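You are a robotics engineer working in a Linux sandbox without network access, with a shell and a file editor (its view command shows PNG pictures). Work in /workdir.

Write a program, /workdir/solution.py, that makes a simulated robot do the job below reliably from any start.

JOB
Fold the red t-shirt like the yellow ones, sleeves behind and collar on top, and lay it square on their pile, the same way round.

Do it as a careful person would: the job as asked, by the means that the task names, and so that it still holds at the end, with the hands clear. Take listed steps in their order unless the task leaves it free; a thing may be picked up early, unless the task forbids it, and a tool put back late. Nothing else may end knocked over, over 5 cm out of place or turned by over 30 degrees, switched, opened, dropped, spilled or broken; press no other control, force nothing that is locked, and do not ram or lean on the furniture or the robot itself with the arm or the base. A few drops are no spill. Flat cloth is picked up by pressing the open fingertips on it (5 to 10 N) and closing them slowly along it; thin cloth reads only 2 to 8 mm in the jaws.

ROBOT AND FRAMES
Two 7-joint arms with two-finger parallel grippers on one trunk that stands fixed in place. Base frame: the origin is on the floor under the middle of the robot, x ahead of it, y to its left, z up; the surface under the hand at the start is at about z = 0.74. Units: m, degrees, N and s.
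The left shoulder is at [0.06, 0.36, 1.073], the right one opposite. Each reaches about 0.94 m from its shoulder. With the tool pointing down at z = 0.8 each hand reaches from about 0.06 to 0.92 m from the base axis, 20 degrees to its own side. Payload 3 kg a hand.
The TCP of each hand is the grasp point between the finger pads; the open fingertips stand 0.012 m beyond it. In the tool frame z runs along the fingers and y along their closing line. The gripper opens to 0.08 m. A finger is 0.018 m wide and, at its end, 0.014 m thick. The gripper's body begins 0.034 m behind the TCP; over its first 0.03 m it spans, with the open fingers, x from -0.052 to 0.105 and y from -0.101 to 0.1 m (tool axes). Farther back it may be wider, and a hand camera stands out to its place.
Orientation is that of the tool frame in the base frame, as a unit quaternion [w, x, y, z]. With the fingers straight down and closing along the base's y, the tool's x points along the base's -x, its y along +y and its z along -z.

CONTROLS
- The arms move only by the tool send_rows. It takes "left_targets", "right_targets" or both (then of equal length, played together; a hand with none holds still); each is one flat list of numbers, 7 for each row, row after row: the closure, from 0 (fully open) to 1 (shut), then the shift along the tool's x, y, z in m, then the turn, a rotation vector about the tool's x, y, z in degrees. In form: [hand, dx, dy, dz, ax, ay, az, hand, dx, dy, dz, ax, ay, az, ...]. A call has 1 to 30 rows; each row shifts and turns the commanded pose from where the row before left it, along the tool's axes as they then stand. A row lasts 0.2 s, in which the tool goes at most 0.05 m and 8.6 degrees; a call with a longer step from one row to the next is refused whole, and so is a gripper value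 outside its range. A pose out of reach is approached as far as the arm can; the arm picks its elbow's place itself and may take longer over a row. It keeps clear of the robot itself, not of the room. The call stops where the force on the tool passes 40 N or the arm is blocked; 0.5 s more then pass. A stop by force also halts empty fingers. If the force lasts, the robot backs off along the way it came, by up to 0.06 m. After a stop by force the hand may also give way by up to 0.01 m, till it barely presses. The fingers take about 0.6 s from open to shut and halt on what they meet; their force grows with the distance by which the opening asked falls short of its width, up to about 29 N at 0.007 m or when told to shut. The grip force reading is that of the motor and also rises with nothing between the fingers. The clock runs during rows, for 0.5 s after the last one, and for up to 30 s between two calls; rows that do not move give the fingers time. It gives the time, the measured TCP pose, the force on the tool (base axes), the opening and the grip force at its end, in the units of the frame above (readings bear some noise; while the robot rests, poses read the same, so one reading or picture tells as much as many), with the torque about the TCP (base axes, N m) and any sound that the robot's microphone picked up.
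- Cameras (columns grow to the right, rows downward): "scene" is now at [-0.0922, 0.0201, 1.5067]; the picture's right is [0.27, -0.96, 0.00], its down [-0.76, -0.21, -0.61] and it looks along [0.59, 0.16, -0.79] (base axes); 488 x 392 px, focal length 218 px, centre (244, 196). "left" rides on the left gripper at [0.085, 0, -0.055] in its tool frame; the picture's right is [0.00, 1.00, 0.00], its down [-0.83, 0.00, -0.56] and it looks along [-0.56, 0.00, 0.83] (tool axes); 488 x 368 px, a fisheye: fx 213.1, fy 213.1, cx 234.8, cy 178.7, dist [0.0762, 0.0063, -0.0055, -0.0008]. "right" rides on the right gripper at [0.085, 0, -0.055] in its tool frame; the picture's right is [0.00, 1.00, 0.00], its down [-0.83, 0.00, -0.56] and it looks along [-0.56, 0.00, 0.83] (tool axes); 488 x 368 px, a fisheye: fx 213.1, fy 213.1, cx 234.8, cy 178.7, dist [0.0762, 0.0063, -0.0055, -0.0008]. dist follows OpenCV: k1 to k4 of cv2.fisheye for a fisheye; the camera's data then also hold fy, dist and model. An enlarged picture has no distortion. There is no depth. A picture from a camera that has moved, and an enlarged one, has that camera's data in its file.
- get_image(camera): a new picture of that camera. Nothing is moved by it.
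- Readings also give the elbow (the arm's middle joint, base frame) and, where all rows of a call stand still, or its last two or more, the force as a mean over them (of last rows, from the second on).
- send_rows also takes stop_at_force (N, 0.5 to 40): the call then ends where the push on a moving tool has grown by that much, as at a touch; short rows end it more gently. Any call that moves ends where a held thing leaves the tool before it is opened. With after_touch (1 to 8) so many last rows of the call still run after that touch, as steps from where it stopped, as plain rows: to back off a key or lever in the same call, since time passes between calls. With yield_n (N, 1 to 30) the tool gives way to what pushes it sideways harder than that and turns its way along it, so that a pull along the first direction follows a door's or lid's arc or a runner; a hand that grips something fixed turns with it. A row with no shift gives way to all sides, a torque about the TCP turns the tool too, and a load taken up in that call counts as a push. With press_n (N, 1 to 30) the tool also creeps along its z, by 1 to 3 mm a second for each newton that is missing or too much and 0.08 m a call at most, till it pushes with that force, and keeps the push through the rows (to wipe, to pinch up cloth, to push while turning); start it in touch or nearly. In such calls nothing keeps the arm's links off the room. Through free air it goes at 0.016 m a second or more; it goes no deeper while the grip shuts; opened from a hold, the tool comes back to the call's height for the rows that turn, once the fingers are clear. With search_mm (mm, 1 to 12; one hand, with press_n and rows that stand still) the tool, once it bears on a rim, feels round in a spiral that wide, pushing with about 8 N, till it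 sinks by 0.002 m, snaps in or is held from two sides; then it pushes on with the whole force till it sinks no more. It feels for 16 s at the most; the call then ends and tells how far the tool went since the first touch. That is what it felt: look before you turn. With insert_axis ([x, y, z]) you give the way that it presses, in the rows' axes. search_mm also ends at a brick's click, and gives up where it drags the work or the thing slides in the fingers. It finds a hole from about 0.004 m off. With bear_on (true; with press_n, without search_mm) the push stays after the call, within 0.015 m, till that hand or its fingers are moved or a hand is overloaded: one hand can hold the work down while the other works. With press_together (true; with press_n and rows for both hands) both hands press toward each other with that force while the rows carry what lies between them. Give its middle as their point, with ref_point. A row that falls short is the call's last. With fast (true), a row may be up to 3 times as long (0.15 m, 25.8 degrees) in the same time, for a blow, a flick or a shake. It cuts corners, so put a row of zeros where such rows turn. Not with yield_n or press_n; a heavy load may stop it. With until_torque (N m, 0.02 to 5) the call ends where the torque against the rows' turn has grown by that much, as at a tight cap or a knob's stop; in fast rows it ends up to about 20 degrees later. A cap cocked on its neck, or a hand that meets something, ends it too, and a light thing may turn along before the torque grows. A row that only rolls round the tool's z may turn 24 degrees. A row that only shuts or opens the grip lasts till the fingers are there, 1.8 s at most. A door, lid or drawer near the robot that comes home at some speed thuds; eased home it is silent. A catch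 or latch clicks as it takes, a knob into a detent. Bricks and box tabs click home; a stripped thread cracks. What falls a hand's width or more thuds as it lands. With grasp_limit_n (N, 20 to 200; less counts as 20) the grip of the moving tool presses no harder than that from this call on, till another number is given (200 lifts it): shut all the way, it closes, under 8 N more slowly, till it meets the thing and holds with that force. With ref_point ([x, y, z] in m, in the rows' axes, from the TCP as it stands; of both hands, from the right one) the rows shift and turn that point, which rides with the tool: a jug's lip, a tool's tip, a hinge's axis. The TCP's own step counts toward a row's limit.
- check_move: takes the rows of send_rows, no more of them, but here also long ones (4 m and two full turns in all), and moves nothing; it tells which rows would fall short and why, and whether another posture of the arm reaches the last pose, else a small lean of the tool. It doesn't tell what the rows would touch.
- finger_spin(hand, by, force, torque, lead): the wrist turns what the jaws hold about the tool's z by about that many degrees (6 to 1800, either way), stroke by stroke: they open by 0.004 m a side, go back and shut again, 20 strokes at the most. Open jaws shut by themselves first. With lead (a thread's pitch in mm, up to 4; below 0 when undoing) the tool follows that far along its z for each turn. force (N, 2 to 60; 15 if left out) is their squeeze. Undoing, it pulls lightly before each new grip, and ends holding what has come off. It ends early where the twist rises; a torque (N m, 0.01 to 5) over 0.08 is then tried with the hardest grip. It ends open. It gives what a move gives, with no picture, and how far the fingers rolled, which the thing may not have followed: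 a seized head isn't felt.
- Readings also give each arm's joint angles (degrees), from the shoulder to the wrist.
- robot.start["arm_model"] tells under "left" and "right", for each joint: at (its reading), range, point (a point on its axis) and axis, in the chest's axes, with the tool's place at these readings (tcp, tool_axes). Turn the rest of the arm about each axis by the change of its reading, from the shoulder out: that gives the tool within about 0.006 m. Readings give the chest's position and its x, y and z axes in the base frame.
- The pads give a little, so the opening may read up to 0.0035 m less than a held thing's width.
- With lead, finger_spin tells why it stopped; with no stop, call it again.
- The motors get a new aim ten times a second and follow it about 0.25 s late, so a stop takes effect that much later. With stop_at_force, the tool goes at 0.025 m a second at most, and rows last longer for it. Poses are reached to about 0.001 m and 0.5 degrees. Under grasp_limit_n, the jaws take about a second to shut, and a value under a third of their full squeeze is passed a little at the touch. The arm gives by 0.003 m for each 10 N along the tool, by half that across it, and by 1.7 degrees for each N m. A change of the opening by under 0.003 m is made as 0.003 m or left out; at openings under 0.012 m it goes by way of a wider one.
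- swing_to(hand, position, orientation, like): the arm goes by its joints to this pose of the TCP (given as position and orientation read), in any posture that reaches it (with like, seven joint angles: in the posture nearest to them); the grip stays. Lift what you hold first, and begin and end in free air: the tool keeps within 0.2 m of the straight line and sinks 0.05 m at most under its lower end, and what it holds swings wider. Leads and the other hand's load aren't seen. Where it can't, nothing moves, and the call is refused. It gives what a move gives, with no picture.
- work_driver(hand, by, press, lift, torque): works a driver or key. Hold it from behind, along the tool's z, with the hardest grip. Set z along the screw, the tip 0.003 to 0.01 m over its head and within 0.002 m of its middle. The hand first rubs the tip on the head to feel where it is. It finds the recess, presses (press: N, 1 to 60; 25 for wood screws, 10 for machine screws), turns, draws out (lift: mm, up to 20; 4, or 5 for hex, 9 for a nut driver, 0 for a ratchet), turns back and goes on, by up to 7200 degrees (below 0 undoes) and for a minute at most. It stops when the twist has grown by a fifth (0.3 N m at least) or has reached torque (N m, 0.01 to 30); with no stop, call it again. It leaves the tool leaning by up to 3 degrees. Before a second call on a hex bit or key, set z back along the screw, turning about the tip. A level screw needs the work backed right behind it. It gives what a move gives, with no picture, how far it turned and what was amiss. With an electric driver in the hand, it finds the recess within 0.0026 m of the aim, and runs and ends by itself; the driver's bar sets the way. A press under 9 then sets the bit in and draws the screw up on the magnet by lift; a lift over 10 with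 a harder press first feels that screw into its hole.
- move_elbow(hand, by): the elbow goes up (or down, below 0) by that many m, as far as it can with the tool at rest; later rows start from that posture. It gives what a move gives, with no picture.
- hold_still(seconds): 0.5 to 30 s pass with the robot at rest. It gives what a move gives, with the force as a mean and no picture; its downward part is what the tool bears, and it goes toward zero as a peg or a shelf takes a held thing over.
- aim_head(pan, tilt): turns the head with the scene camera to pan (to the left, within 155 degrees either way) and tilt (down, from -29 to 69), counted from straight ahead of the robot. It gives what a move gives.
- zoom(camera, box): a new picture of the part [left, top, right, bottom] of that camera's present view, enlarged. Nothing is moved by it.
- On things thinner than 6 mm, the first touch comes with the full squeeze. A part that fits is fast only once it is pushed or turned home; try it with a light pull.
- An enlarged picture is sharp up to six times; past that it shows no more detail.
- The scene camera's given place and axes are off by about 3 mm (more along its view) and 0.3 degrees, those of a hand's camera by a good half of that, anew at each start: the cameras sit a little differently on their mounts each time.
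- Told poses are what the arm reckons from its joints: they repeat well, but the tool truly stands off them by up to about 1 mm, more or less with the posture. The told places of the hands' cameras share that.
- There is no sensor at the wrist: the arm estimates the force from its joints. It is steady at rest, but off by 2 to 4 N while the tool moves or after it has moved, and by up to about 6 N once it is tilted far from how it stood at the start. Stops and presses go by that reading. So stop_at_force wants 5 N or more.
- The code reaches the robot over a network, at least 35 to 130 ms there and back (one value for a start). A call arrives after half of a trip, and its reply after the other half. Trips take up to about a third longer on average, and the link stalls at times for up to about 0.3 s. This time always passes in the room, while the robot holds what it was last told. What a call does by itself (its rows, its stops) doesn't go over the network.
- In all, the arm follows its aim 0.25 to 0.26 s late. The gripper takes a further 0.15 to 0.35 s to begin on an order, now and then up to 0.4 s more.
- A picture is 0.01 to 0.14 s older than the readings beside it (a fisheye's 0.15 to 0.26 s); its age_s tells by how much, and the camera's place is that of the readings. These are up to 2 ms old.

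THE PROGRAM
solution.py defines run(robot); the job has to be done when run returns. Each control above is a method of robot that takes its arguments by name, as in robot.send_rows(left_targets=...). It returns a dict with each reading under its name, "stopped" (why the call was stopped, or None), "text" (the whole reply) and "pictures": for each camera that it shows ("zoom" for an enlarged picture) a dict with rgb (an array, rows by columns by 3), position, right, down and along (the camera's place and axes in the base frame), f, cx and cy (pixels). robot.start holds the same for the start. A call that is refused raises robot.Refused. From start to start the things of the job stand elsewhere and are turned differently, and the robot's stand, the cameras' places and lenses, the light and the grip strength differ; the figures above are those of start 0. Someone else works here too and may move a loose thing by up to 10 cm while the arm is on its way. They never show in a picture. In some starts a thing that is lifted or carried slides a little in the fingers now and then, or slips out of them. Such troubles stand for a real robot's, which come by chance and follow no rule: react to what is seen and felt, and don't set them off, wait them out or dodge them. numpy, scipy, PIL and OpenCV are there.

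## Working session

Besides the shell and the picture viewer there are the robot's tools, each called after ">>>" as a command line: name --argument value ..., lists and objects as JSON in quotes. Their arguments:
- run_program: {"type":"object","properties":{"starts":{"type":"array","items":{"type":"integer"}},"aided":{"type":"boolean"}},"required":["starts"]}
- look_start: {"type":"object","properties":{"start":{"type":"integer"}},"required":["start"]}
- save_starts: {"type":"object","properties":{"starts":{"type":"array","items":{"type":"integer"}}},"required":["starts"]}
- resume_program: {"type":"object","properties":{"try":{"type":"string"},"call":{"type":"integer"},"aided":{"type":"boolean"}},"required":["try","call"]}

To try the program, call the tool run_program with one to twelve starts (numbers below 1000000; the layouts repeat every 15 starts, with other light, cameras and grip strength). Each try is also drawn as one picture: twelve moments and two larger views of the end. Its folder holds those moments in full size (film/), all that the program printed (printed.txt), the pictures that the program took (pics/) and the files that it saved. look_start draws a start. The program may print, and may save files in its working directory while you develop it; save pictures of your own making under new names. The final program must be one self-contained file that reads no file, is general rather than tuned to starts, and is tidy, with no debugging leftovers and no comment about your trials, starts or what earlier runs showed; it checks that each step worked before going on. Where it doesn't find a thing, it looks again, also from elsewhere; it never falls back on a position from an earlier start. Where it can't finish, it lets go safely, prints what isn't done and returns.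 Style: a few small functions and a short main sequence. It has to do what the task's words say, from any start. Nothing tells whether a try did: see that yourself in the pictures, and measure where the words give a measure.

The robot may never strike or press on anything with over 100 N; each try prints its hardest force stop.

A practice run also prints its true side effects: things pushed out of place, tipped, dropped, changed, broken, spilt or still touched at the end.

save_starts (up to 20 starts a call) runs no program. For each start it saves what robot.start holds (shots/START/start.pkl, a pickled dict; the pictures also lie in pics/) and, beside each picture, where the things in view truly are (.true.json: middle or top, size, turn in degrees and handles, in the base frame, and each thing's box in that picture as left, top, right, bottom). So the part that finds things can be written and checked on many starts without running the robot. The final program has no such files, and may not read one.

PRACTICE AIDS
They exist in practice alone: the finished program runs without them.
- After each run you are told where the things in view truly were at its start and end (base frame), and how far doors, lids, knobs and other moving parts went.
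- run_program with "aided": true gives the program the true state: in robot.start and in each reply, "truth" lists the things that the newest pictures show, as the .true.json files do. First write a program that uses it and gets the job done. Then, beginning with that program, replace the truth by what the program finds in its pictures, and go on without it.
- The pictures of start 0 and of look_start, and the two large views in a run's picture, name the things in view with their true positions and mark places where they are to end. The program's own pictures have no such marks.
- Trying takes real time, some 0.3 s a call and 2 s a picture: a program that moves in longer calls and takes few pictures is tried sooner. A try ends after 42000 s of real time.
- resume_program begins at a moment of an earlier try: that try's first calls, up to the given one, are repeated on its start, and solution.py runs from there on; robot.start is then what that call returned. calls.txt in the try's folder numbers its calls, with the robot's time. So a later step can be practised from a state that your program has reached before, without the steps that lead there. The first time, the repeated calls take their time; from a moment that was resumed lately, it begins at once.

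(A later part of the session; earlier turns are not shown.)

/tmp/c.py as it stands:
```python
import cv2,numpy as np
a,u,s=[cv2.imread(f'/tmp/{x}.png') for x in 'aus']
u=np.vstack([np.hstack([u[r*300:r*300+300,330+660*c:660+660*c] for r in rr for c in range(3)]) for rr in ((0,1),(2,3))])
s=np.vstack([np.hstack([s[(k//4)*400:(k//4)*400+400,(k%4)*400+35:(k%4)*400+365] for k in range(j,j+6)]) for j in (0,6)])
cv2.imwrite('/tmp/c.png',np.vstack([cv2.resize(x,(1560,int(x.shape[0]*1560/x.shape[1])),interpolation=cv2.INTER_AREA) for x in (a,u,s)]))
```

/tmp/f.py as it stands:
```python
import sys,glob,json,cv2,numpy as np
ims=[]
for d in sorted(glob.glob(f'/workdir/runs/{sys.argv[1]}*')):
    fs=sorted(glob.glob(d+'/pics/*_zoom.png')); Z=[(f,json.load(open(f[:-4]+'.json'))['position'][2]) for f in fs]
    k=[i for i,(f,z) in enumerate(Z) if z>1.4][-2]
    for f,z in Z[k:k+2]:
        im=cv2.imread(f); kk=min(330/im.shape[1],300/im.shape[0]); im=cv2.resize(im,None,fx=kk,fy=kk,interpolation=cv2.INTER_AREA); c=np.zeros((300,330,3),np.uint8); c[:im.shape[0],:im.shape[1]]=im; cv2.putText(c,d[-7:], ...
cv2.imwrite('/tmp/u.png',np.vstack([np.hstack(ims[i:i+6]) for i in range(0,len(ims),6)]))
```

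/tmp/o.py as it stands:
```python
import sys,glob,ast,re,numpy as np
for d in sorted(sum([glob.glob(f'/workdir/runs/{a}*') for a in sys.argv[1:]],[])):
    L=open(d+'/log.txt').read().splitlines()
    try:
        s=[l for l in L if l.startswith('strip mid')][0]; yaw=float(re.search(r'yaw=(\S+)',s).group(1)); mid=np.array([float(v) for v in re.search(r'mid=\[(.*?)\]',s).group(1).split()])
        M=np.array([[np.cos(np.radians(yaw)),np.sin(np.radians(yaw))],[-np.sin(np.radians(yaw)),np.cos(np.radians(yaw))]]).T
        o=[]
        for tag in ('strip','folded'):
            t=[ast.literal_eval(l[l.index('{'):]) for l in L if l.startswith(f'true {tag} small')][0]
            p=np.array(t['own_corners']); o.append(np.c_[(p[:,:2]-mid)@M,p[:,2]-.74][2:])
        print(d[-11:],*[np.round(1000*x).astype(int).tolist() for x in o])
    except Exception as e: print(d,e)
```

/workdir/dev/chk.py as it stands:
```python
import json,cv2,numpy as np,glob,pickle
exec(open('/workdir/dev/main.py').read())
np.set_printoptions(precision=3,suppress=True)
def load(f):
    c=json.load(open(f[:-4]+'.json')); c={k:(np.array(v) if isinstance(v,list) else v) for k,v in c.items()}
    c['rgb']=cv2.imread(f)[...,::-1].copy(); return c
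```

```bash
cd /workdir; N=$(ls runs | tail -1 | cut -c1-3); cat runs/$N*/printed.txt; python3 /tmp/r.py $N | cut -c1-95; cp /tmp/u.png /tmp/a.png; python3 /tmp/o.py $N | awk '{print $1,$(NF-2),$(NF-1),$NF}' > /tmp/w.txt; python3 dev/ends.py $N | cut -c12- | paste /tmp/w.txt - ; python3 /tmp/f.py $N; python3 /tmp/c.py; grep -h "FAILED\|ABORT" runs/$N*/log.txt | grep -v "changed by as much" | cut -c1-250
```

```text
034_start108 w 2.9 yaw 7.7 x 0.49 y 0.02 W 0.186 tips [[130, -31, 10], [127, 27, 23]] top 34 fl
/034_start93 w 4.3 yaw 8.8 x 0.49 y 0.03 W 0.184 tips [[113, -66, 10], [112, 56, 19]] top 27 fl
034_start113 w 4.7 yaw 5.5 x 0.49 y -0.01 W 0.185 tips [[113, -63, 12], [118, 50, 26]] top 26 f
034_start110 w 4.8 yaw 4.7 x 0.51 y -0.03 W 0.182 tips [[108, -67, 11], [115, 54, 23]] top 28 f
034_start117 w 4.8 yaw 2.2 x 0.59 y 0.05 W 0.181 tips [[110, -69, 10], [112, 52, 21]] top 26 fl
034_start112 w 5.9 yaw 22.7 x 0.53 y -0.03 W 0.184 tips [[116, -65, 10], [119, 60, 20]] top 22 
034_start111 w 6.2 yaw 7.0 x 0.55 y 0.03 W 0.186 tips [[115, -65, 10], [116, 48, 22]] top 27 fl
/034_start95 w 6.3 yaw 4.7 x 0.51 y -0.03 W 0.184 tips [[111, -66, 10], [120, 50, 21]] top 27 f
034_start114 w 6.5 yaw 1.1 x 0.52 y -0.09 W 0.186 tips [[112, -64, 8], [113, 49, 20]] top 25 fl
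034_start101 w 7.0 yaw -9.0 x 0.49 y 0.04 W 0.183 tips [[111, -68, 9], [112, 54, 20]] top 27 fl
/034_start72 w 8.4 yaw 1.6 x 0.59 y 0.06 W 0.182 tips [[115, -66, 9], [120, 48, 18]] top 25 fla
/034_start97 w 9.0 yaw 24.2 x 0.53 y -0.03 W 0.187 tips [[116, -62, 9], [117, 53, 19]] top 24 f
34_start101 [-30, -23, 5]]	 edges fold/collar/right/left [-11 -10   3   9] size [230. 195.] yaw 3.1
34_start108 [-27, 12, 7]]	 edges fold/collar/right/left [-7 -4  4  7] size [232. 192.] yaw 1.8
34_start110 [-52, 44, 12]]	 edges fold/collar/right/left [ 3  3 -4 -8] size [229. 186.] yaw 1.2
34_start111 [-64, 48, 9]]	 edges fold/collar/right/left [-9 -4 -6  3] size [235. 198.] yaw 1.1
34_start112 [-86, 18, 5]]	 edges fold/collar/right/left [ 1  0 -5 -3] size [228. 191.] yaw -1.0
34_start113 [-18, 47, 12]]	 edges fold/collar/right/left [-5 -4 -4  5] size [229. 198.] yaw 2.0
34_start114 [-86, 20, 5]]	 edges fold/collar/right/left [ -1  -2 -18   2] size [228. 209.] yaw 4.0
34_start117 [-149, -11, 5]]	 edges fold/collar/right/left [-3 -3  0 -6] size [229. 183.] yaw -0.2
034_start72 [-94, -33, 7]]	 edges fold/collar/right/left [-2 -2 -1  4] size [229. 194.] yaw 2.2
034_start93 [-18, -13, 5]]	 edges fold/collar/right/left [-1 -4 -5 -2] size [227. 192.] yaw -0.1
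034_start95 [-50, 9, 5]]	 edges fold/collar/right/left [-2  1 -1  5] size [232. 195.] yaw 1.9
034_start97 [-84, 44, 10]]	 edges fold/collar/right/left [-9 -6 -4  9] size [231. 202.] yaw 2.9
```

View /tmp/c.png

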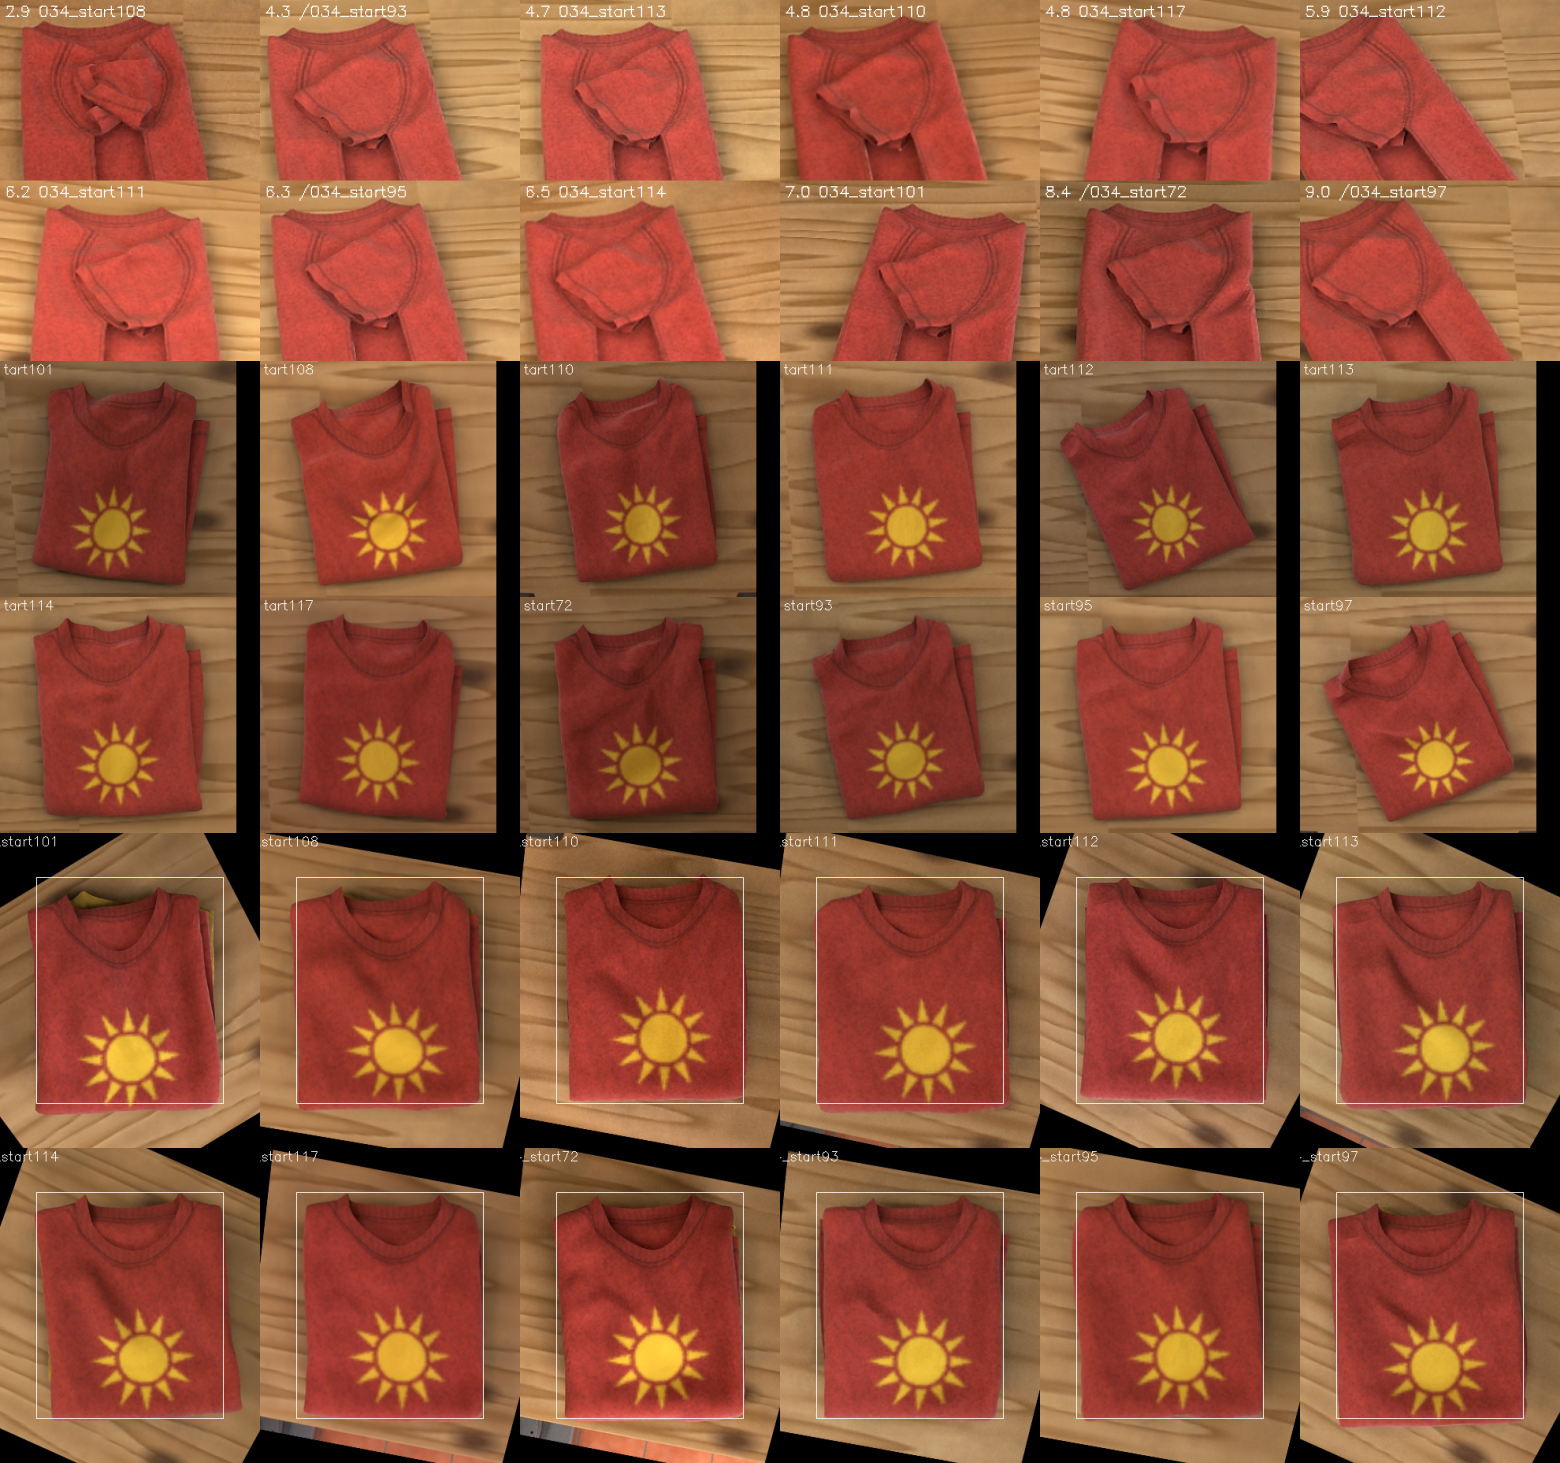

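```bash
cd /workdir && wc dev/main.py && cat dev/main.py
```

```text
  649  4118 31836 dev/main.py
"""Fold the red t-shirt like the yellow ones and lay it square on their pile.

The shirt lies on its front. Both hands fold its sides in and its collar over onto its hem.
The right hand then turns the bundle round on the table and tows it by a corner up onto the pile.
Places are (x, y) in the base frame, heights count from the table, angles are in degrees.
"""
from collections import namedtuple
from contextlib import suppress

import cv2
import numpy as np
from scipy.spatial.transform import Rotation

TABLE = 0.74
SHOULDER = {"left": np.array([0.06, 0.36]), "right": np.array([0.06, -0.36])}
SIDE = {"left": 1, "right": -1}
REACH = (0.36, 0.76)  # easy distances of an upright hand from its shoulder, seen from above
WRIST = 0.21          # from the TCP to the wrist
FINGERTIP = 0.012     # from the TCP to the fingertips
OPEN = 0.08
UPRIGHT = np.zeros(2)

# lean points to where the wrist leans, and is as long as the angle by which it does.
Pose = namedtuple("Pose", "xy height yaw lean opening")
# A hand's hold on an edge: out points away from the cloth, along the fingers' closing line.
Grip = namedtuple("Grip", "edge out yaw lean")
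# The outer finger starts so far inside the edge, and travels so far toward the inner one.
Pinch = namedtuple("Pinch", "inside gather thickness force")

FLAT_PINCH = Pinch(0.006, 0.033, 0.003, 7)
SHOULDER_PINCH = Pinch(0.006, 0.044, 0.005, 9)
BUNDLE_PINCH = Pinch(-0.006, 0.05, 0.008, 9)

SHOULDER_LEAN = 5           # keeps the two wrists apart
ARC_RISE = 0.27             # of the shoulders' arc, by its span; on a higher one the sleeves fall open
LANDING = (-0.005, -0.01)   # where the shoulders are laid, from the hem, along and across the shirt
SPIN_LAG = 4                # a bundle turned under the fingertips falls behind them by this angle
TOW_LAG = (0.006, 0.011)    # a towed one falls behind by so much, along and across it,
TOW_TWIST = 2.5             # and by this angle
SQUARE = 0.025              # the bundle's edges may lie so far from the pile's


class NotDone(Exception):
    """The job cannot be finished."""


def unit(angle):
    return np.array([np.cos(np.radians(angle)), np.sin(np.radians(angle))])


def heading(vector):
    return np.degrees(np.arctan2(vector[1], vector[0]))


def wrap(angle, period=360):
    return (angle + period / 2) % period - period / 2


def turned(vector, angle):
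    return np.linalg.norm(vector) * unit(heading(vector) + angle)


# ---------------------------------------------------------------- moving

def position(pose):
    return np.append(pose.xy, TABLE + pose.height)


def orientation(yaw, lean):
    tilt = Rotation.from_rotvec([-lean[1], lean[0], 0], degrees=True)
    return tilt * Rotation.from_euler("yz", [180, yaw], degrees=True)


def distance(a, b):
    return np.linalg.norm(position(a) - position(b))


def row(a, b):
    """The row of send_rows that leads from one pose to the next."""
    back = orientation(a.yaw, a.lean).inv()
    turn = (back * orientation(b.yaw, b.lean)).as_rotvec(degrees=True)
    return [np.clip(1 - b.opening / OPEN, 0, 1), *back.apply(position(b) - position(a)), *turn]


def easy_lean(hand, places, toward, liked=0):
    """A lean along the given line that keeps the wrist at an easy distance from its shoulder at these places."""
    def strain(angle):
        spans = np.linalg.norm(places + WRIST * np.sin(np.radians(angle)) * unit(toward) - SHOULDER[hand], axis=-1)
        return np.max(abs(spans - np.clip(spans, *REACH))) + 6e-4 * abs(angle - liked)
    return min(range(-18, 26), key=strain) * unit(toward)


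def spare_reach(hand, xy, direction):
    """How far a hand can go on from xy in this direction; below 0 if xy is out of its reach."""
    arm = xy - SHOULDER[hand]
    return np.sqrt(max(REACH[1] ** 2 - (arm @ unit(direction + 90)) ** 2, 0)) - arm @ unit(direction)


class Arms:
    """The two arms, moved through lists of poses."""

    def __init__(self, robot):
        self.robot, self.readings = robot, dict(robot.start)
        self.aim = {hand: Pose(None, None, 0, UPRIGHT, OPEN) for hand in SIDE}

    def pose(self, hand):
        """The measured pose, with the opening last asked for."""
        x, y, z = self.readings[hand + "_position"]
        tool = Rotation.from_quat(np.roll(self.readings[hand + "_orientation"], -1))
        up = tool.apply([0, 0, -1])
        lean = np.degrees(np.arccos(min(up[2], 1))) * unit(heading(up))
        aim = self.aim[hand]
        yaw = aim.yaw - (orientation(aim.yaw, lean).inv() * tool).as_rotvec(degrees=True)[2]
        return Pose(np.array([x, y]), z - TABLE, yaw, lean, aim.opening)

    def holds(self, hand):
        return self.aim[hand].opening == 0 and self.readings[hand + "_width"] > 0.001

    def move(self, ways, step=0.045, **options):
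        """Take each hand through its poses, in step with the other. False if cut short."""
        paths = {hand: [self.pose(hand)] for hand in ways}
        for goals in zip(*ways.values()):
            legs = [(path[-1], goal) for path, goal in zip(paths.values(), goals)]
            count = 1 + int(max(max(distance(a, b) / step, np.hypot(b.yaw - a.yaw, np.linalg.norm(b.lean - a.lean)) / 7.5)
                                for a, b in legs))
            for path, (a, b) in zip(paths.values(), legs):
                path += [Pose(*((1 - t) * p + t * q for p, q in zip(a, b))) for t in np.linspace(0, 1, count + 1)[1:]]
        for first in range(0, len(path) - 1, 30):
            if not self.play({hand: path[first:first + 31] for hand, path in paths.items()}, options):
                return False
        return True

    def carry(self, ways, **options):
        """Move with cloth in the hands. False if cut short, or if a hand has lost it."""
        return self.move(ways, **options) and all(map(self.holds, ways))

    def finish(self, ways, **options):
        """Move with cloth in the hands, and go on with what is left if a hand loses it."""
        if not self.move(ways, **options):
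            done = self.progress(ways)
            self.move({hand: way[done:] for hand, way in ways.items()}, **options)

    def play(self, paths, options):
        targets = {hand + "_targets": [float(v) for a, b in zip(path, path[1:]) for v in row(a, b)]
                   for hand, path in paths.items()}
        self.readings.update(self.robot.send_rows(**targets, **options))
        self.aim.update({hand: path[-1] for hand, path in paths.items()})
        slack = 0.04 if "press_n" in options else 0.012
        return not self.readings["stopped"] and all(distance(self.pose(hand), self.aim[hand]) < slack for hand in paths)

    def swing(self, hand, pose):
        """Go to a pose by the joints, with the elbow up; the arm stays where it is if it finds no way."""
        quaternion = np.roll(orientation(pose.yaw, pose.lean).as_quat(), 1)
        with suppress(self.robot.Refused):
            self.readings.update(self.robot.swing_to(hand=hand, position=position(pose).tolist(),
                                                     orientation=quaternion.tolist(), like=[0, 8, 0, 120, 0, 55, 0]))
            self.aim[hand] = pose

    def progress(self, ways):
        """The number of the pose in these ways at which the hands stand."""
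        return int(np.argmin(np.sum([[distance(self.pose(hand), pose) for pose in way] for hand, way in ways.items()], 0)))


def let_go(arms, directions, opening=0.02, sweep=0.04, rise=0.0):
    """Open a little, stroke the pinched pleat out in the given direction, and lift the hand."""
    ways = {}
    for hand, direction in directions.items():
        here = arms.pose(hand)._replace(opening=opening)
        ways[hand] = [here._replace(xy=here.xy + share * sweep * unit(direction), height=here.height + share * rise)
                      for share in (0, 0, 0.25, 0.5, 0.75, 1)]
        ways[hand].append(ways[hand][-1]._replace(height=here.height + rise + 0.035))
    arms.move(ways)


def park(arms):
    """Take the hands clear of the cloth and out of the head camera's view, the farther one first."""
    for hand in sorted(SIDE, key=lambda hand: -arms.pose(hand).xy[0]):
        here = arms.pose(hand)
        home = Pose(np.array([0.62, SIDE[hand] * 0.32]), 0.27, 0, UPRIGHT, max(here.opening, 0.02))
        clear = here._replace(xy=here.xy + 0.25 * (home.xy - here.xy), height=max(here.height, 0.16))
        if not arms.move({hand: [clear, home]}) or np.abs(arms.readings[hand + "_joint angles"])[[0, 2, 4]].max() > 60:
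            arms.swing(hand, home)


# ---------------------------------------------------------------- seeing

def project(picture, xy, height):
    """The pixels at which these places show in a picture."""
    ray = np.concatenate([xy, np.full(xy.shape[:-1] + (1,), TABLE + height)], -1) - picture["position"]
    x, y, z = (ray @ picture[axis] for axis in ("right", "down", "along"))
    if "dist" in picture:
        radius = np.hypot(x, y) + 1e-12
        angle = np.arctan2(radius, z)
        scale = angle * np.polyval([*picture["dist"][::-1], 1], angle ** 2) / radius
    else:
        scale = 1 / np.maximum(z, 1e-6)
    return np.stack([picture["cx"] + picture["f"] * scale * x, picture["cy"] + picture["f"] * scale * y], -1)


def colour_mask(rgb, colour):
    r, g, b = cv2.split(cv2.GaussianBlur(rgb.astype(np.float32), (0, 0), 0.8) + 2)
    if colour == "red":
        return (r * b > 1.45 * g * g) & (g < 0.54 * r)
    return (r * b < 0.68 * g * g) & (b < 0.55 * g) & (g < r)


def plan_view(picture, colour, centre, half, height, cell=0.001):
    """Seen from above on a square grid: where the colour is, and what the picture covers."""
    ticks = np.arange(-half, half + cell / 2, cell)
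    pixels = project(picture, np.dstack(np.meshgrid(ticks, ticks)) + centre, height).astype(np.float32)
    seen = np.all((pixels > 1) & (pixels < np.array(picture["rgb"].shape[1::-1]) - 2), -1)
    if "dist" in picture:  # leave out the gripper and the lens's rim
        offset = (pixels - [picture["cx"], picture["cy"]]) / picture["f"]
        seen &= (offset[..., 1] < 0.22) & (np.linalg.norm(offset, axis=-1) < 1.05)
    mask = cv2.remap(colour_mask(picture["rgb"], colour).astype(np.float32), pixels, None, cv2.INTER_LINEAR)
    return (mask > 0.5) & seen, seen


def outline(picture, colour, centre, half, height, cell=0.001):
    """The outline of the largest patch of a colour, or None if none is as large as a garment."""
    mask = plan_view(picture, colour, centre, half, height, cell)[0].astype(np.uint8)
    mask = cv2.morphologyEx(mask, cv2.MORPH_OPEN, np.ones((3, 3), np.uint8))
    contours = cv2.findContours(mask, cv2.RETR_EXTERNAL, cv2.CHAIN_APPROX_NONE)[0]
    contours = [contour for contour in contours if cv2.contourArea(contour) * cell ** 2 > 0.012]
    return max(contours, key=cv2.contourArea)[:, 0] * cell + centre - half if contours else None


def look(robot, camera, colour, height):
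    """Find a colour in a camera's view, and trace its outline in an enlarged picture."""
    picture = robot.get_image(camera=camera)["pictures"][camera]
    points = outline(picture, colour, np.array([0.6, -0.1]), 0.75, height, 0.004)
    if points is None:
        return None
    pixels = project(picture, points, height)
    box = *np.maximum(pixels.min(0) - 12, 0), *np.minimum(pixels.max(0) + 12, picture["rgb"].shape[1::-1])
    enlarged = robot.zoom(camera=camera, box=[int(v) for v in box])["pictures"]["zoom"]
    return outline(enlarged, colour, (points.min(0) + points.max(0)) / 2, np.ptp(points, axis=0).max() / 2 + 0.04, height)


def find(arms, colour, height):
    """Look for a garment with the head camera, turning the head if it doesn't show."""
    for pan in (None, 0, -35, 35):
        if pan is not None:
            park(arms)
            arms.robot.aim_head(pan=pan, tilt=55)
        points = look(arms.robot, "scene", colour, height)
        if points is not None:
            return points
    raise NotDone(f"no {colour} t-shirt is in sight")


def look_down(arms, xy, colour, height):
    """Look at a garment with the right hand's camera, from as nearly above it as the arm reaches."""
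    for _ in range(3):
        spare = spare_reach("right", xy, 0)
        share = np.clip(spare / 0.14, 0, 1)
        view = Pose(xy + [min(spare, 0.08 * share - 0.03), 0], height + 0.24, 0, np.array([25 * share, 0]), OPEN)
        arms.move({"right": [view]})
        points = look(arms.robot, "right", colour, height)
        seen = find(arms, colour, height) if points is None else points
        middle = (seen.min(0) + seen.max(0)) / 2
        if points is not None and np.linalg.norm(middle - xy) < 0.04:
            return points
        xy = middle
    raise NotDone(f"the {colour} t-shirt can't be seen from above")


def hull(points):
    corners = cv2.convexHull(points.astype(np.float32))[:, 0].astype(float)
    return np.vstack([np.linspace(a, b, 1 + int(1000 * np.linalg.norm(b - a)), endpoint=False)
                      for a, b in zip(corners, np.roll(corners, -1, 0))])


class Shape:
    """A garment's outline in its own axes: u runs toward the collar and v to the left of that."""

    def __init__(self, points, about):
        edges = heading((np.roll(points, -12, 0) - np.roll(points, 12, 0)).T)
        yaw = max(range(90), key=lambda angle: np.exp(-(wrap(edges - angle, 90) / 4) ** 2).sum())
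        off = wrap(edges - yaw, 90)
        self.yaw = about + wrap(yaw + off[abs(off) < 8].mean() - about, 90)
        self.points, self.along, self.across = points, unit(self.yaw), unit(self.yaw + 90)
        self.u, self.v = points @ self.along, points @ self.across
        self.length, self.width = np.ptp(self.u), np.ptp(self.v)
        self.middle = self.xy(self.u.min() + self.length / 2, self.v.min() + self.width / 2)

    def xy(self, u, v):
        return u * self.along + v * self.across

    def top(self, v, within=0.004):
        """How far the outline reaches toward the collar at v."""
        return self.u[abs(self.v - v) < within].max(initial=self.u.min())

    def neck(self):
        """The v of the collar's middle, between its two tips."""
        tips = self.v[self.u > self.u.max() - 0.012]
        return (tips.min() + tips.max()) / 2

    def notch(self):
        """How deep the neck's notch is, if the collar is at the end that u points to."""
        v = self.middle @ self.across
        return min(self.top(v - 0.05, 0.02), self.top(v + 0.05, 0.02)) - self.top(v)

    def hem(self):
        """The middle of the end that u points away from."""
        end = self.v[self.u < self.u.min() + 0.04]
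        return self.xy(self.u.min(), (end.min() + end.max()) / 2)

    def rim(self, corner, reach, toward):
        """The point of the outline at this distance from a corner, on the given side of it."""
        ring = self.points[abs(np.linalg.norm(self.points - corner, axis=1) - reach) < 0.002]
        return ring[np.argmax(ring @ toward)]


def by_collar(points):
    """The shape of a garment whose collar shows in its outline."""
< truncated lines 319-352 >
...:
            return pile, height
    raise NotDone("the top of the pile was not felt")


# ---------------------------------------------------------------- handling cloth

def pinch_once(arms, shape, grips, how, view):
    """Hover, correct the aim by the hands' cameras, press on the cloth and gather its edge."""
    ways, shifts = {}, {}
    for hand, grip in grips.items():
        tips = grip.edge - (how.inside + how.gather / 2) * unit(grip.out)
        hover = Pose(tips + FINGERTIP * np.radians(grip.lean), how.thickness + 0.045, grip.yaw, grip.lean, how.gather)
        ways[hand] = [hover._replace(height=0.1), hover, hover]
    if not arms.move(ways):
        return None
    for hand, grip in grips.items():
        picture = arms.robot.get_image(camera=hand)["pictures"][hand]
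        shifts[hand] = edge_shift(picture, shape, grip.edge, how.thickness, view)
        if shifts[hand] is None:
            return None
        hover = ways[hand][-1]
        ways[hand] = [hover._replace(xy=hover.xy + shifts[hand], height=how.thickness + rise) for rise in (0.027, 0.018)]
    if not arms.move(ways):
        return None
    # The hand follows the closing fingers, so that the inner one stays where it is.
    openings = [how.gather] * 4 + [*np.linspace(how.gather, 0.01, int(how.gather / 0.0065) + 1)] + [0] * 4
    for hand, grip in grips.items():
        here = arms.pose(hand)
        ways[hand] = [here._replace(xy=here.xy - (how.gather - max(before, 0.004)) / 2 * unit(grip.out), opening=opening)
                      for before, opening in zip(openings, openings[1:])]
    arms.move(ways, press_n=how.force)
    return shifts


def pinch(arms, shape, grips, how, view=0.05):
    """Pinch the cloth with each of these hands; an empty one tries again with a wider bite.

    Gives where each hand then stands on the shape, or None, with the hands open, if the cloth
    wasn't there or wasn't caught.
    """
    holds = {}
    for _ in range(3):
        shifts = pinch_once(arms, shape, {hand: grips[hand] for hand in grips if hand not in holds}, how, view)
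        if shifts is None:
            break
        holds.update({hand: arms.pose(hand).xy - shift for hand, shift in shifts.items() if arms.holds(hand)})
        if len(holds) == len(grips):
            return holds
        how = how._replace(inside=how.inside + 0.003, gather=how.gather + 0.007)
    let_go(arms, {hand: grip.out for hand, grip in grips.items()}, sweep=0)
    return None


def slide(arms, places, height, turn):
    """Press the right hand's open fingertips on the cloth and take it through these places; gives the place and turn reached."""
    yaws = np.linspace(-0.75 * turn, 0.25 * turn, len(places))
    way = [Pose(xy, height + 0.027, yaw, UPRIGHT, OPEN) for xy, yaw in zip(places, yaws)]
    pressed = arms.move({"right": [way[0]._replace(height=height + 0.09), way[0]]})
    if pressed:
        arms.move({"right": way[:1] * 5 + way}, step=0.014, press_n=10)
    here = arms.pose("right")
    arms.move({"right": [here._replace(height=here.height + 0.09)]})
    return here.xy, here.yaw - yaws[0] if pressed else 0


# ---------------------------------------------------------------- folding

def loose_edges(shirt, side, line):
    """Grips on the sleeve and the hem's corner, as far as they stick out past a fold line."""
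    out = side * (shirt.v - line)
    upper = shirt.u > shirt.u.min() + 0.45 * shirt.length
    far, near = ("left", "right")[::side]
    grips = {}
    for hand, part, end, reach, liked in ((far, upper, 1, 0.025, 8), (near, ~upper, -1, 0.016, 0)):
        loose = part & (out > 0.035)
        if loose.any():
            corner = shirt.points[loose][np.argmax((out + 0.2 * end * shirt.u)[loose])]
            first, edge, last = (shirt.rim(corner, r, -end * shirt.along) for r in (0.01, reach, 0.055))
            slant = np.clip(wrap(heading(last - first) - shirt.yaw, 180), -35, 35)
            landing = edge - 2 * (edge @ shirt.across - line) * shirt.across
            lean = easy_lean(hand, np.array([edge, landing]), shirt.yaw + slant, liked)
            grips[hand] = Grip(edge, shirt.yaw + side * 90 + slant, shirt.yaw + slant, lean)
    return grips


def fold_flap(arms, shirt, side, line, grips):
    """Carry one side of the shirt over the fold line."""
    holds = pinch(arms, shirt, grips, FLAT_PINCH)
    if holds is None:
        return
    ways, strokes = {}, {}
    for hand, grip in grips.items():
        start, slant = arms.pose(hand), grip.yaw - shirt.yaw
        slack, rise = (0.016, 0.9) if SIDE[hand] == side else (0.007, 0.75)  # the sleeve, or the hem's corner
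        radius = max(side * (holds[hand] @ shirt.across - line) - slack, 0.005)
        ways[hand] = [Pose(start.xy + side * radius * (np.cos(t) - 1) * shirt.across,
                           0.017 + 0.019 * t / np.pi + rise * radius * np.sin(t),
                           shirt.yaw + slant * np.cos(t), turned(grip.lean, slant * (np.cos(t) - 1)), 0)
                      for t in np.linspace(0, np.pi, 13)[1:]]
        strokes[hand] = shirt.yaw - side * 90 - slant
    arms.finish(ways)
    let_go(arms, strokes)


def fold_sides(arms, width):
    """Fold the sides and sleeves onto the back till nothing sticks out; gives the strip's shape."""
    park(arms)
    shirt = by_collar(find(arms, "red", 0.003))
    if abs(wrap(shirt.yaw)) > 50:
        raise NotDone("the red t-shirt's collar doesn't point away from the robot")
    for _ in range(7):
        left_fold = np.median(shirt.v[shirt.v > shirt.neck() + width / 3])
        for side, line in ((1, shirt.neck() + width / 2), (-1, left_fold - width)):
            grips = loose_edges(shirt, side, line)
            if grips:
                break
        else:
            return shirt
        fold_flap(arms, shirt, side, line, grips)
        park(arms)
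        shirt = Shape(find(arms, "red", 0.003), shirt.yaw)
    raise NotDone("the sides are not folded in")


def shoulder_grips(strip):
    upper = strip.v[strip.u > strip.u.max() - 0.06]
    grips = {}
    for hand, side in SIDE.items():
        v = (upper.min() + upper.max()) / 2 + side * max(np.ptp(upper) / 2 - 0.02, 0.067)
        lean = SHOULDER_LEAN * (strip.along + side * strip.across)
        grips[hand] = Grip(strip.xy(strip.top(v), v), strip.yaw, strip.yaw - side * 90, lean)
    return grips


def arcs_to_hem(starts, offsets, hem, strip):
    """For each hand, the arc from its start to its place by the hem."""
    ways = {}
    for hand, start in starts.items():
        chord = hem + offsets[hand] - start.xy
        span = np.linalg.norm(chord)
        ways[hand] = [Pose(start.xy + chord * (1 - np.cos(t)) / 2,
                           start.height + (0.04 - start.height) * t / np.pi + span * min(0.36 * np.sin(t), ARC_RISE),
                           start.yaw, SHOULDER_LEAN * SIDE[hand] * strip.across - 14 * max(np.cos(t), 0) * strip.along, 0)
                      for t in np.linspace(0, np.pi, 19)]
    return ways


def fold_over(arms, strip):
    """Carry the shoulders over onto the hem. If a hand loses them early, the strip is laid out again."""
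    grips = shoulder_grips(strip)
    spare = min(spare_reach(hand, grip.edge, strip.yaw) for hand, grip in grips.items())
    if spare < -0.042:  # out of reach: draw the strip nearer first
        slide(arms, [strip.hem() + u * strip.along for u in (0.03, 0.05 + spare)], 0.003, 0)
        return
    holds = pinch(arms, strip, grips, SHOULDER_PINCH)
    if holds is None:
        return
    # The strip is drawn away from the robot as it rises, so that the hands end in easy reach.
    draw = np.clip(min(0.4 - strip.hem()[0], spare + 0.095), 0, 0.15) * strip.along
    between = (grips["left"].edge + grips["right"].edge) / 2
    lifted = {hand: arms.pose(hand)._replace(height=0.028) for hand in SIDE}
    starts = {hand: pose._replace(xy=pose.xy + draw) for hand, pose in lifted.items()}
    offsets = {hand: pose.xy - between + strip.xy(*LANDING) + 2 * (between - holds[hand]) @ strip.along * strip.along
               for hand, pose in lifted.items()}
    ways = arcs_to_hem(starts, offsets, strip.hem() + draw, strip)
    if not arms.carry({hand: [lifted[hand]] + way[:7] for hand, way in ways.items()}, step=0.035):
        done = arms.progress(ways)
        arms.move({hand: way[done:0:-1] + way[:1] for hand, way in ways.items()}, step=0.035)
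        let_go(arms, dict.fromkeys(SIDE, strip.yaw), sweep=0.02)
        return
    points = look(arms.robot, "scene", "red", 0.003)
    hem = None if points is None else Shape(points, strip.yaw).hem()
    if hem is not None and np.linalg.norm(hem - strip.hem() - draw) < 0.05:
        ways = arcs_to_hem(starts, offsets, hem, strip)
    arms.finish({hand: way[7:] for hand, way in ways.items()}, step=0.035)
    let_go(arms, dict.fromkeys(SIDE, strip.yaw + 180), sweep=0.06)


def fold_in_half(arms, strip, pile):
    """Fold the strip so that its collar lies on top; gives the bundle's shape."""
    for _ in range(5):
        fold_over(arms, strip)
        park(arms)
        strip = Shape(find(arms, "red", 0.005), strip.yaw)
        if strip.length < 1.5 * pile.length:
            break
    if abs(strip.length - pile.length) > 0.05 or abs(strip.width - pile.width) > 0.05:
        raise NotDone("the shirt is not folded to the pile's size")
    return Shape(hull(strip.points), strip.yaw + 180)


# ---------------------------------------------------------------- stacking

def see_bundle(arms, xy, about, pile, height):
    """The shape of the bundle near xy, with its collar at the end that points most nearly this way."""
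    level = np.interp(np.linalg.norm(xy - pile.middle), [0.1, 0.26], [height + 0.008, 0.012])
    return Shape(hull(look_down(arms, xy, "red", level)), about)


def lies_square(bundle, pile):
    u, v = bundle.points @ pile.along, bundle.points @ pile.across
    edges = np.array([end(mine) - end(its) for mine, its in ((u, pile.u), (v, pile.v)) for end in (np.min, np.max)])
    return abs(edges).max() < SQUARE and abs(wrap(bundle.yaw - pile.yaw)) < 10


def corner_grip(shape, lean=0):
    """The grip on the right end of a folded shirt's fold, and the point that it comes to hold."""
    bearings = wrap(heading((shape.points - shape.middle).T) - shape.yaw + 135)
    edge, out = shape.points[np.argmin(abs(bearings))], shape.yaw - 115
    return Grip(edge, out, out + 90, 5 * unit(out) + lean * unit(out + 90)), edge - 0.041 * unit(out)


def staging(pile):
    """The place and heading from which the bundle is towed: in line with the pile's diagonal, as far as reach allows."""
    line = heading(pile.middle - corner_grip(pile)[1])
    for swing in range(70):
        spot = pile.middle + 0.315 * unit(line + swing)
        if spare_reach("right", spot, 0) > -0.025:
            break
    return spot, pile.yaw + 2 * swing


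def round_pile(start, end, pile):
    """Places from start to end that keep their distance from the pile."""
    a, b = start - pile.middle, end - pile.middle
    rays = np.linspace(a, b, 4)
    return [pile.middle + max(np.linalg.norm(ray), np.linalg.norm(b)) * unit(heading(ray)) for ray in rays]


def tow_track(bundle, pile, lead):
    """The middles and turns that bring the bundle onto the pile, as it trails behind the corner that leads."""
    last = lead + wrap(pile.yaw + TOW_TWIST - bundle.yaw)
    start, end = bundle.middle, pile.middle - pile.xy(*TOW_LAG)
    span, t = 0.75 * np.linalg.norm(end - start), np.linspace(0, 1, 17)[:, None]
    if span < 0.12:
        return list(zip(np.linspace(start, end, 12), np.linspace(0, last - lead, 12)))
    bend = end - span / 3 * unit(last)
    curve = ((1 - t) ** 2 * ((1 + 2 * t) * start + t * span * unit(lead))
             + t ** 2 * ((3 - 2 * t) * bend - (1 - t) * span * unit(last)))
    middles = np.vstack([curve, np.linspace(bend, end, 6)[1:]])
    return list(zip(middles, np.r_[0, wrap(heading(np.gradient(middles, axis=0)[1:].T) - lead)]))


def tow(arms, bundle, pile, height):
    """Tow the bundle by its corner up onto the pile; gives the middle and the turn at which it was left."""
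    there, landing = corner_grip(pile)
    lean = easy_lean("right", np.array([landing, landing + 0.045 * unit(there.out)]), there.yaw) @ unit(there.yaw)
    grip = corner_grip(bundle, lean)[0]
    floor = height * (cv2.pointPolygonTest(pile.points.astype(np.float32), tuple(grip.edge), True) > -0.02)
    holds = pinch(arms, bundle, {"right": grip}, BUNDLE_PINCH._replace(thickness=BUNDLE_PINCH.thickness + floor), view=0.12)
    if holds is None:
        return bundle.middle, 0
    start, lever = arms.pose("right"), holds["right"] - bundle.middle
    way, track = [], tow_track(bundle, pile, heading(lever))
    for share, (middle, turn) in zip(np.linspace(0, 1, len(track)), track):
        xy = middle + turned(lever, turn) + (1 - share) * (start.xy - holds["right"])
        # Held high, the bundle doesn't drag the pile along; held higher, its sleeves would fall out.
        over_pile = np.interp(np.linalg.norm(track[-1][0] - middle), [0, 0.03, 0.08], [0.029, 0.069, 0.109])
        gone = np.linalg.norm(xy - start.xy)
        level = min(start.height + min(0.02 + gone, 0.045 + 0.45 * gone), height + over_pile)
        tilt = (1 - share) * start.lean + share * lean * unit(grip.yaw)
        way.append(Pose(xy, level, start.yaw + turn, turned(tilt, turn), 0))
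    arrived = arms.carry({"right": way}, step=0.03)
    left_at = track[arms.progress({"right": way})]
    let_go(arms, {"right": there.out}, opening=0.03, sweep=0.045 if arrived else 0, rise=0.025)
    return left_at


def put_on_pile(arms, bundle, pile, height):
    """Turn the bundle round beside the pile and tow it up, till it lies square on it."""
    for _ in range(7):
        gap = pile.middle - bundle.middle
        apart = np.linalg.norm(gap) > 0.26
        if apart:
            pile = see_pile(arms, pile.middle, height)
        elif gap @ unit(bundle.yaw - 135) < 0.016:
            break  # no pull at its corner would bring it nearer
        spot, yaw = staging(pile)
        turn = wrap(yaw - bundle.yaw + 90) - 90
        if apart and (abs(turn) > 20 or np.linalg.norm(spot - bundle.middle) > 0.06):
            xy, turn = slide(arms, round_pile(bundle.middle, spot, pile), 0.008, turn + np.sign(turn) * SPIN_LAG)
        else:
            xy, turn = tow(arms, bundle, pile, height)
        bundle = see_bundle(arms, xy, bundle.yaw + turn, pile, height)
    if not lies_square(bundle, pile):
        raise NotDone("the folded shirt doesn't lie square on the pile")


def run(robot):
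    arms = Arms(robot)
    try:
        pile, height = survey_pile(arms)
        strip = fold_sides(arms, pile.width - 0.005)
        bundle = fold_in_half(arms, strip, pile)
        put_on_pile(arms, bundle, pile, height)
    except (NotDone, robot.Refused) as reason:
        print("Not done:", reason)
        let_go(arms, dict.fromkeys(SIDE, 0), sweep=0)
    park(arms)
```

```bash
cd /workdir && cat dev/ends.py; cat dev/log.py; ls runs | tail -5; ls runs/$(ls runs | tail -1)
```

```text
"""Top view of the end state in the top yellow shirt's frame, with extents."""
import sys,glob,json,ast,cv2,numpy as np,os
exec(open('/workdir/dev/chk.py').read())
def zs(d):
    fs=sorted(glob.glob(d+'/pics/*_zoom.png')); return [(f,json.load(open(f[:-4]+'.json'))['position'][2]) for f in fs]
ims=[]; sc=[]
for a in sys.argv[1:]:
  for d in sorted(glob.glob(f'/workdir/runs/{a}*')):
    L=open(d+'/log.txt').read().splitlines() if os.path.exists(d+'/log.txt') else []
    ys=[ast.literal_eval(l[l.index('{'):]) for l in L if l.startswith('true end folded')]
    if not ys: print(d,'no end'); continue
    y=max(ys,key=lambda y:y['centre'][2]); yaw=y['yaw']+90; c=np.array(y['centre'][:2]); M=np.array([unit(yaw),unit(yaw+90)])
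    Z=zs(d); f=[f for f,z in Z if 0.97<z<1.4][-1]; P=load(f)
    t=np.arange(0.16,-0.16,-0.0008); U,V=np.meshgrid(t,t,indexing='ij'); xy=c+np.dstack([U,V])@M
    px=project(P,xy,0.05).astype(np.float32); im=cv2.remap(P['rgb'],px,None,cv2.INTER_LINEAR)[...,::-1].copy()
    im=np.clip(im*(150/np.percentile(im[...,2],60)),0,255).astype(np.uint8)
    k=lambda u,v:(int((0.16-v)/0.0008),int((0.16-u)/0.0008))
    cv2.rectangle(im,k(.1145,.0945),k(-.1145,-.0945),(255,255,255),1); cv2.putText(im,d[-11:],(4,16),0,0.55,(255,255,255),1); ims.append(im)
    q=1000*(outline(P,'red',c,0.2,0.05)-c)@M.T
    e=np.array([q[:,0].min()+114.5,q[:,0].max()-114.5,q[:,1].min()+94.5,q[:,1].max()-94.5])
    print(d[-11:],'edges fold/collar/right/left',e.round().astype(int),'size',np.ptp(q,axis=0).round(),'yaw',round(Shape(hull(q/1000),0).yaw,1))
    s=[f for f,z in Z if z>1.4][-1]; s=cv2.imread(s); kk=min(400/s.shape[1],330/s.shape[0]); s=cv2.resize(s,None,fx=kk,fy=kk,interpolation=cv2.INTER_AREA); cc=np.zeros((330,400,3),np.uint8); cc[:s.shape[0],:s.shape[1]]=s; cv2.putText(cc,d[-11:],(4,16),0,0.55,(255,255,255),1); sc.append(cc)
def sheet(ims,out,cols=4):
    while len(ims)%cols: ims.append(np.zeros_like(ims[0]))
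    cv2.imwrite(out,np.vstack([np.hstack(ims[i:i+cols]) for i in range(0,len(ims),cols)]))
sheet(ims,'/tmp/s.png'); sheet(sc,'/tmp/t.png')


# ---- development hooks
import time as _time
np.set_printoptions(precision=4, suppress=True, linewidth=170)
_log = open('log.txt', 'a'); _T0 = _time.time()
def say(*a): print(*a, file=_log, flush=True)
def _state(arms, hands=SIDE):
    r = arms.readings
    return ' | '.join(f"{h[0].upper()} {np.round(r[h+'_position'], 3)} w={1000*r[h+'_width']:.1f} g={r[h+'_grip_force']:.0f} Fz={r[h+'_force'][2]} q={[int(v) for v in r[h+'_joint angles']]}" for h in hands)
def _shape(s): return f"mid={s.middle} yaw={s.yaw:.1f} L={s.length:.3f} W={s.width:.3f}"
def _wrap(name, after):
    f = globals()[name]
    def g(*a, **k):
        r = f(*a, **k); after(r, *a, **k); return r
    globals()[name] = g
_play = Arms.play
def _logged(self, paths, options):
    ok = _play(self, paths, options)
    say(f"  [{self.readings['time']} {_time.time()-_T0:.0f}s n={len(next(iter(paths.values())))-1} {'press' if 'press_n' in options else ''}]", _state(self, paths), '' if ok else f"FAILED {str(self.readings['stopped'])[:90]} {self.readings.get('text', '')[:300]!r} aim={[np.round(position(p[-1]), 3) for p in paths.values()]}")
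    return ok
Arms.play = _logged
_wrap('edge_shift', lambda r, *a, **k: say('shift', r))
_wrap('pinch_once', lambda r, arms, shape, grips, how, view: (say('pinch', tuple(round(v, 3) for v in how), {h: (round(1000*arms.readings[h+'_width'], 1), round(arms.readings[h+'_grip_force']), np.round(g.lean).tolist()) for h, g in grips.items()}, '' if r else 'ABORTED'), [arms.robot.zoom(camera=h, box=[135, 130, 335, 290]) for h in grips if r and how.thickness > 0.004]))
_wrap('survey_pile', lambda r, arms: say('pile', _shape(r[0]), 'notch', round(r[0].notch(), 3), 'height', round(r[1], 4)))
def _truth(arms, tag, camera='scene'):
    t = arms.robot.get_image(camera=camera).get('truth')
    for x in t or []:
        if 'shirt' in x['name']: say('true', tag, x['name'][:10], {k: v for k, v in x.items() if k in ('centre', 'yaw', 'corners', 'own_corners', 'top_z', 'neck', 'lies_open')})
_look_down = look_down
_wrap('fold_sides', lambda s, arms, w: (say('strip', _shape(s), 'widths', np.array([np.ptp(s.v[abs(s.u - s.u.min() - d) < 0.004]) for d in (0.02, 0.1, 0.2, 0.3, 0.39)]), 'neck off', round(s.neck() - s.middle @ s.across, 3)), _truth(arms, 'strip')))
_wrap('fold_flap', lambda r, arms, shirt, side, line, grips: say('flap', side, list(grips)))
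_wrap('fold_over', lambda r, *a: say('fold_over', r))
_wrap('fold_in_half', lambda s, arms, *a: (say('bundle', _shape(s), 'from above', _shape(Shape(hull(_look_down(arms, s.middle, 'red', 0.012)), s.yaw))), _truth(arms, 'folded', 'right')))
_wrap('tow', lambda r, arms, b, p, h: say('towed', r, 'from', _shape(b), 'to', _shape(p)))
_wrap('slide', lambda r, arms, places, h, turn: say('slid', places[0], 'to', places[-1], round(turn, 1), 'made', r))
_wrap('see_bundle', lambda s, arms, xy, about, p, h: (say('seen', _shape(s), 'about', round(about), 'square', lies_square(s, p)), np.linalg.norm(xy - p.middle) > 0.15 and _truth(arms, 'staged', 'right')))
def _end(r, arms, xy, colour, h):
    if colour == 'red' and h > 0.03:
        say('on pile', _shape(Shape(hull(r), 0))); np.save('end.npy', r); _truth(arms, 'end', 'right')
_wrap('look_down', _end)
_wrap('park', lambda r, arms: None)
_swing = Arms.swing
def _swung(self, hand, pose):
    _swing(self, hand, pose); say('  swung', _state(self, [hand]))
Arms.swing = _swung
XS = [0.537, 0.494, 0.553, 0.502, 0.522, 0.526, 0.565, 0.547, 0.505, 0.536, 0.539, 0.506, 0.599, 0.479, 0.52]
_run = run
def run(robot):
    if 'truth' in robot.start:
        t = robot.start['truth']; n = int(np.argmin(np.abs(np.array(XS) - [x for x in t if 'red' in x['name']][0]['centre'][0])))
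        say('layout', n, [(x['centre'], x['yaw'] + 90) for x in t if 'yellow' in x['name']])
        vary(n)
    _run(robot)
    robot.zoom(camera='scene', box=[300, 130, 470, 290])
034_start117
034_start72
034_start93
034_start95
034_start97
calls.txt
end.npy
film
film.png
log.txt
pics
printed.txt
solution.py
```

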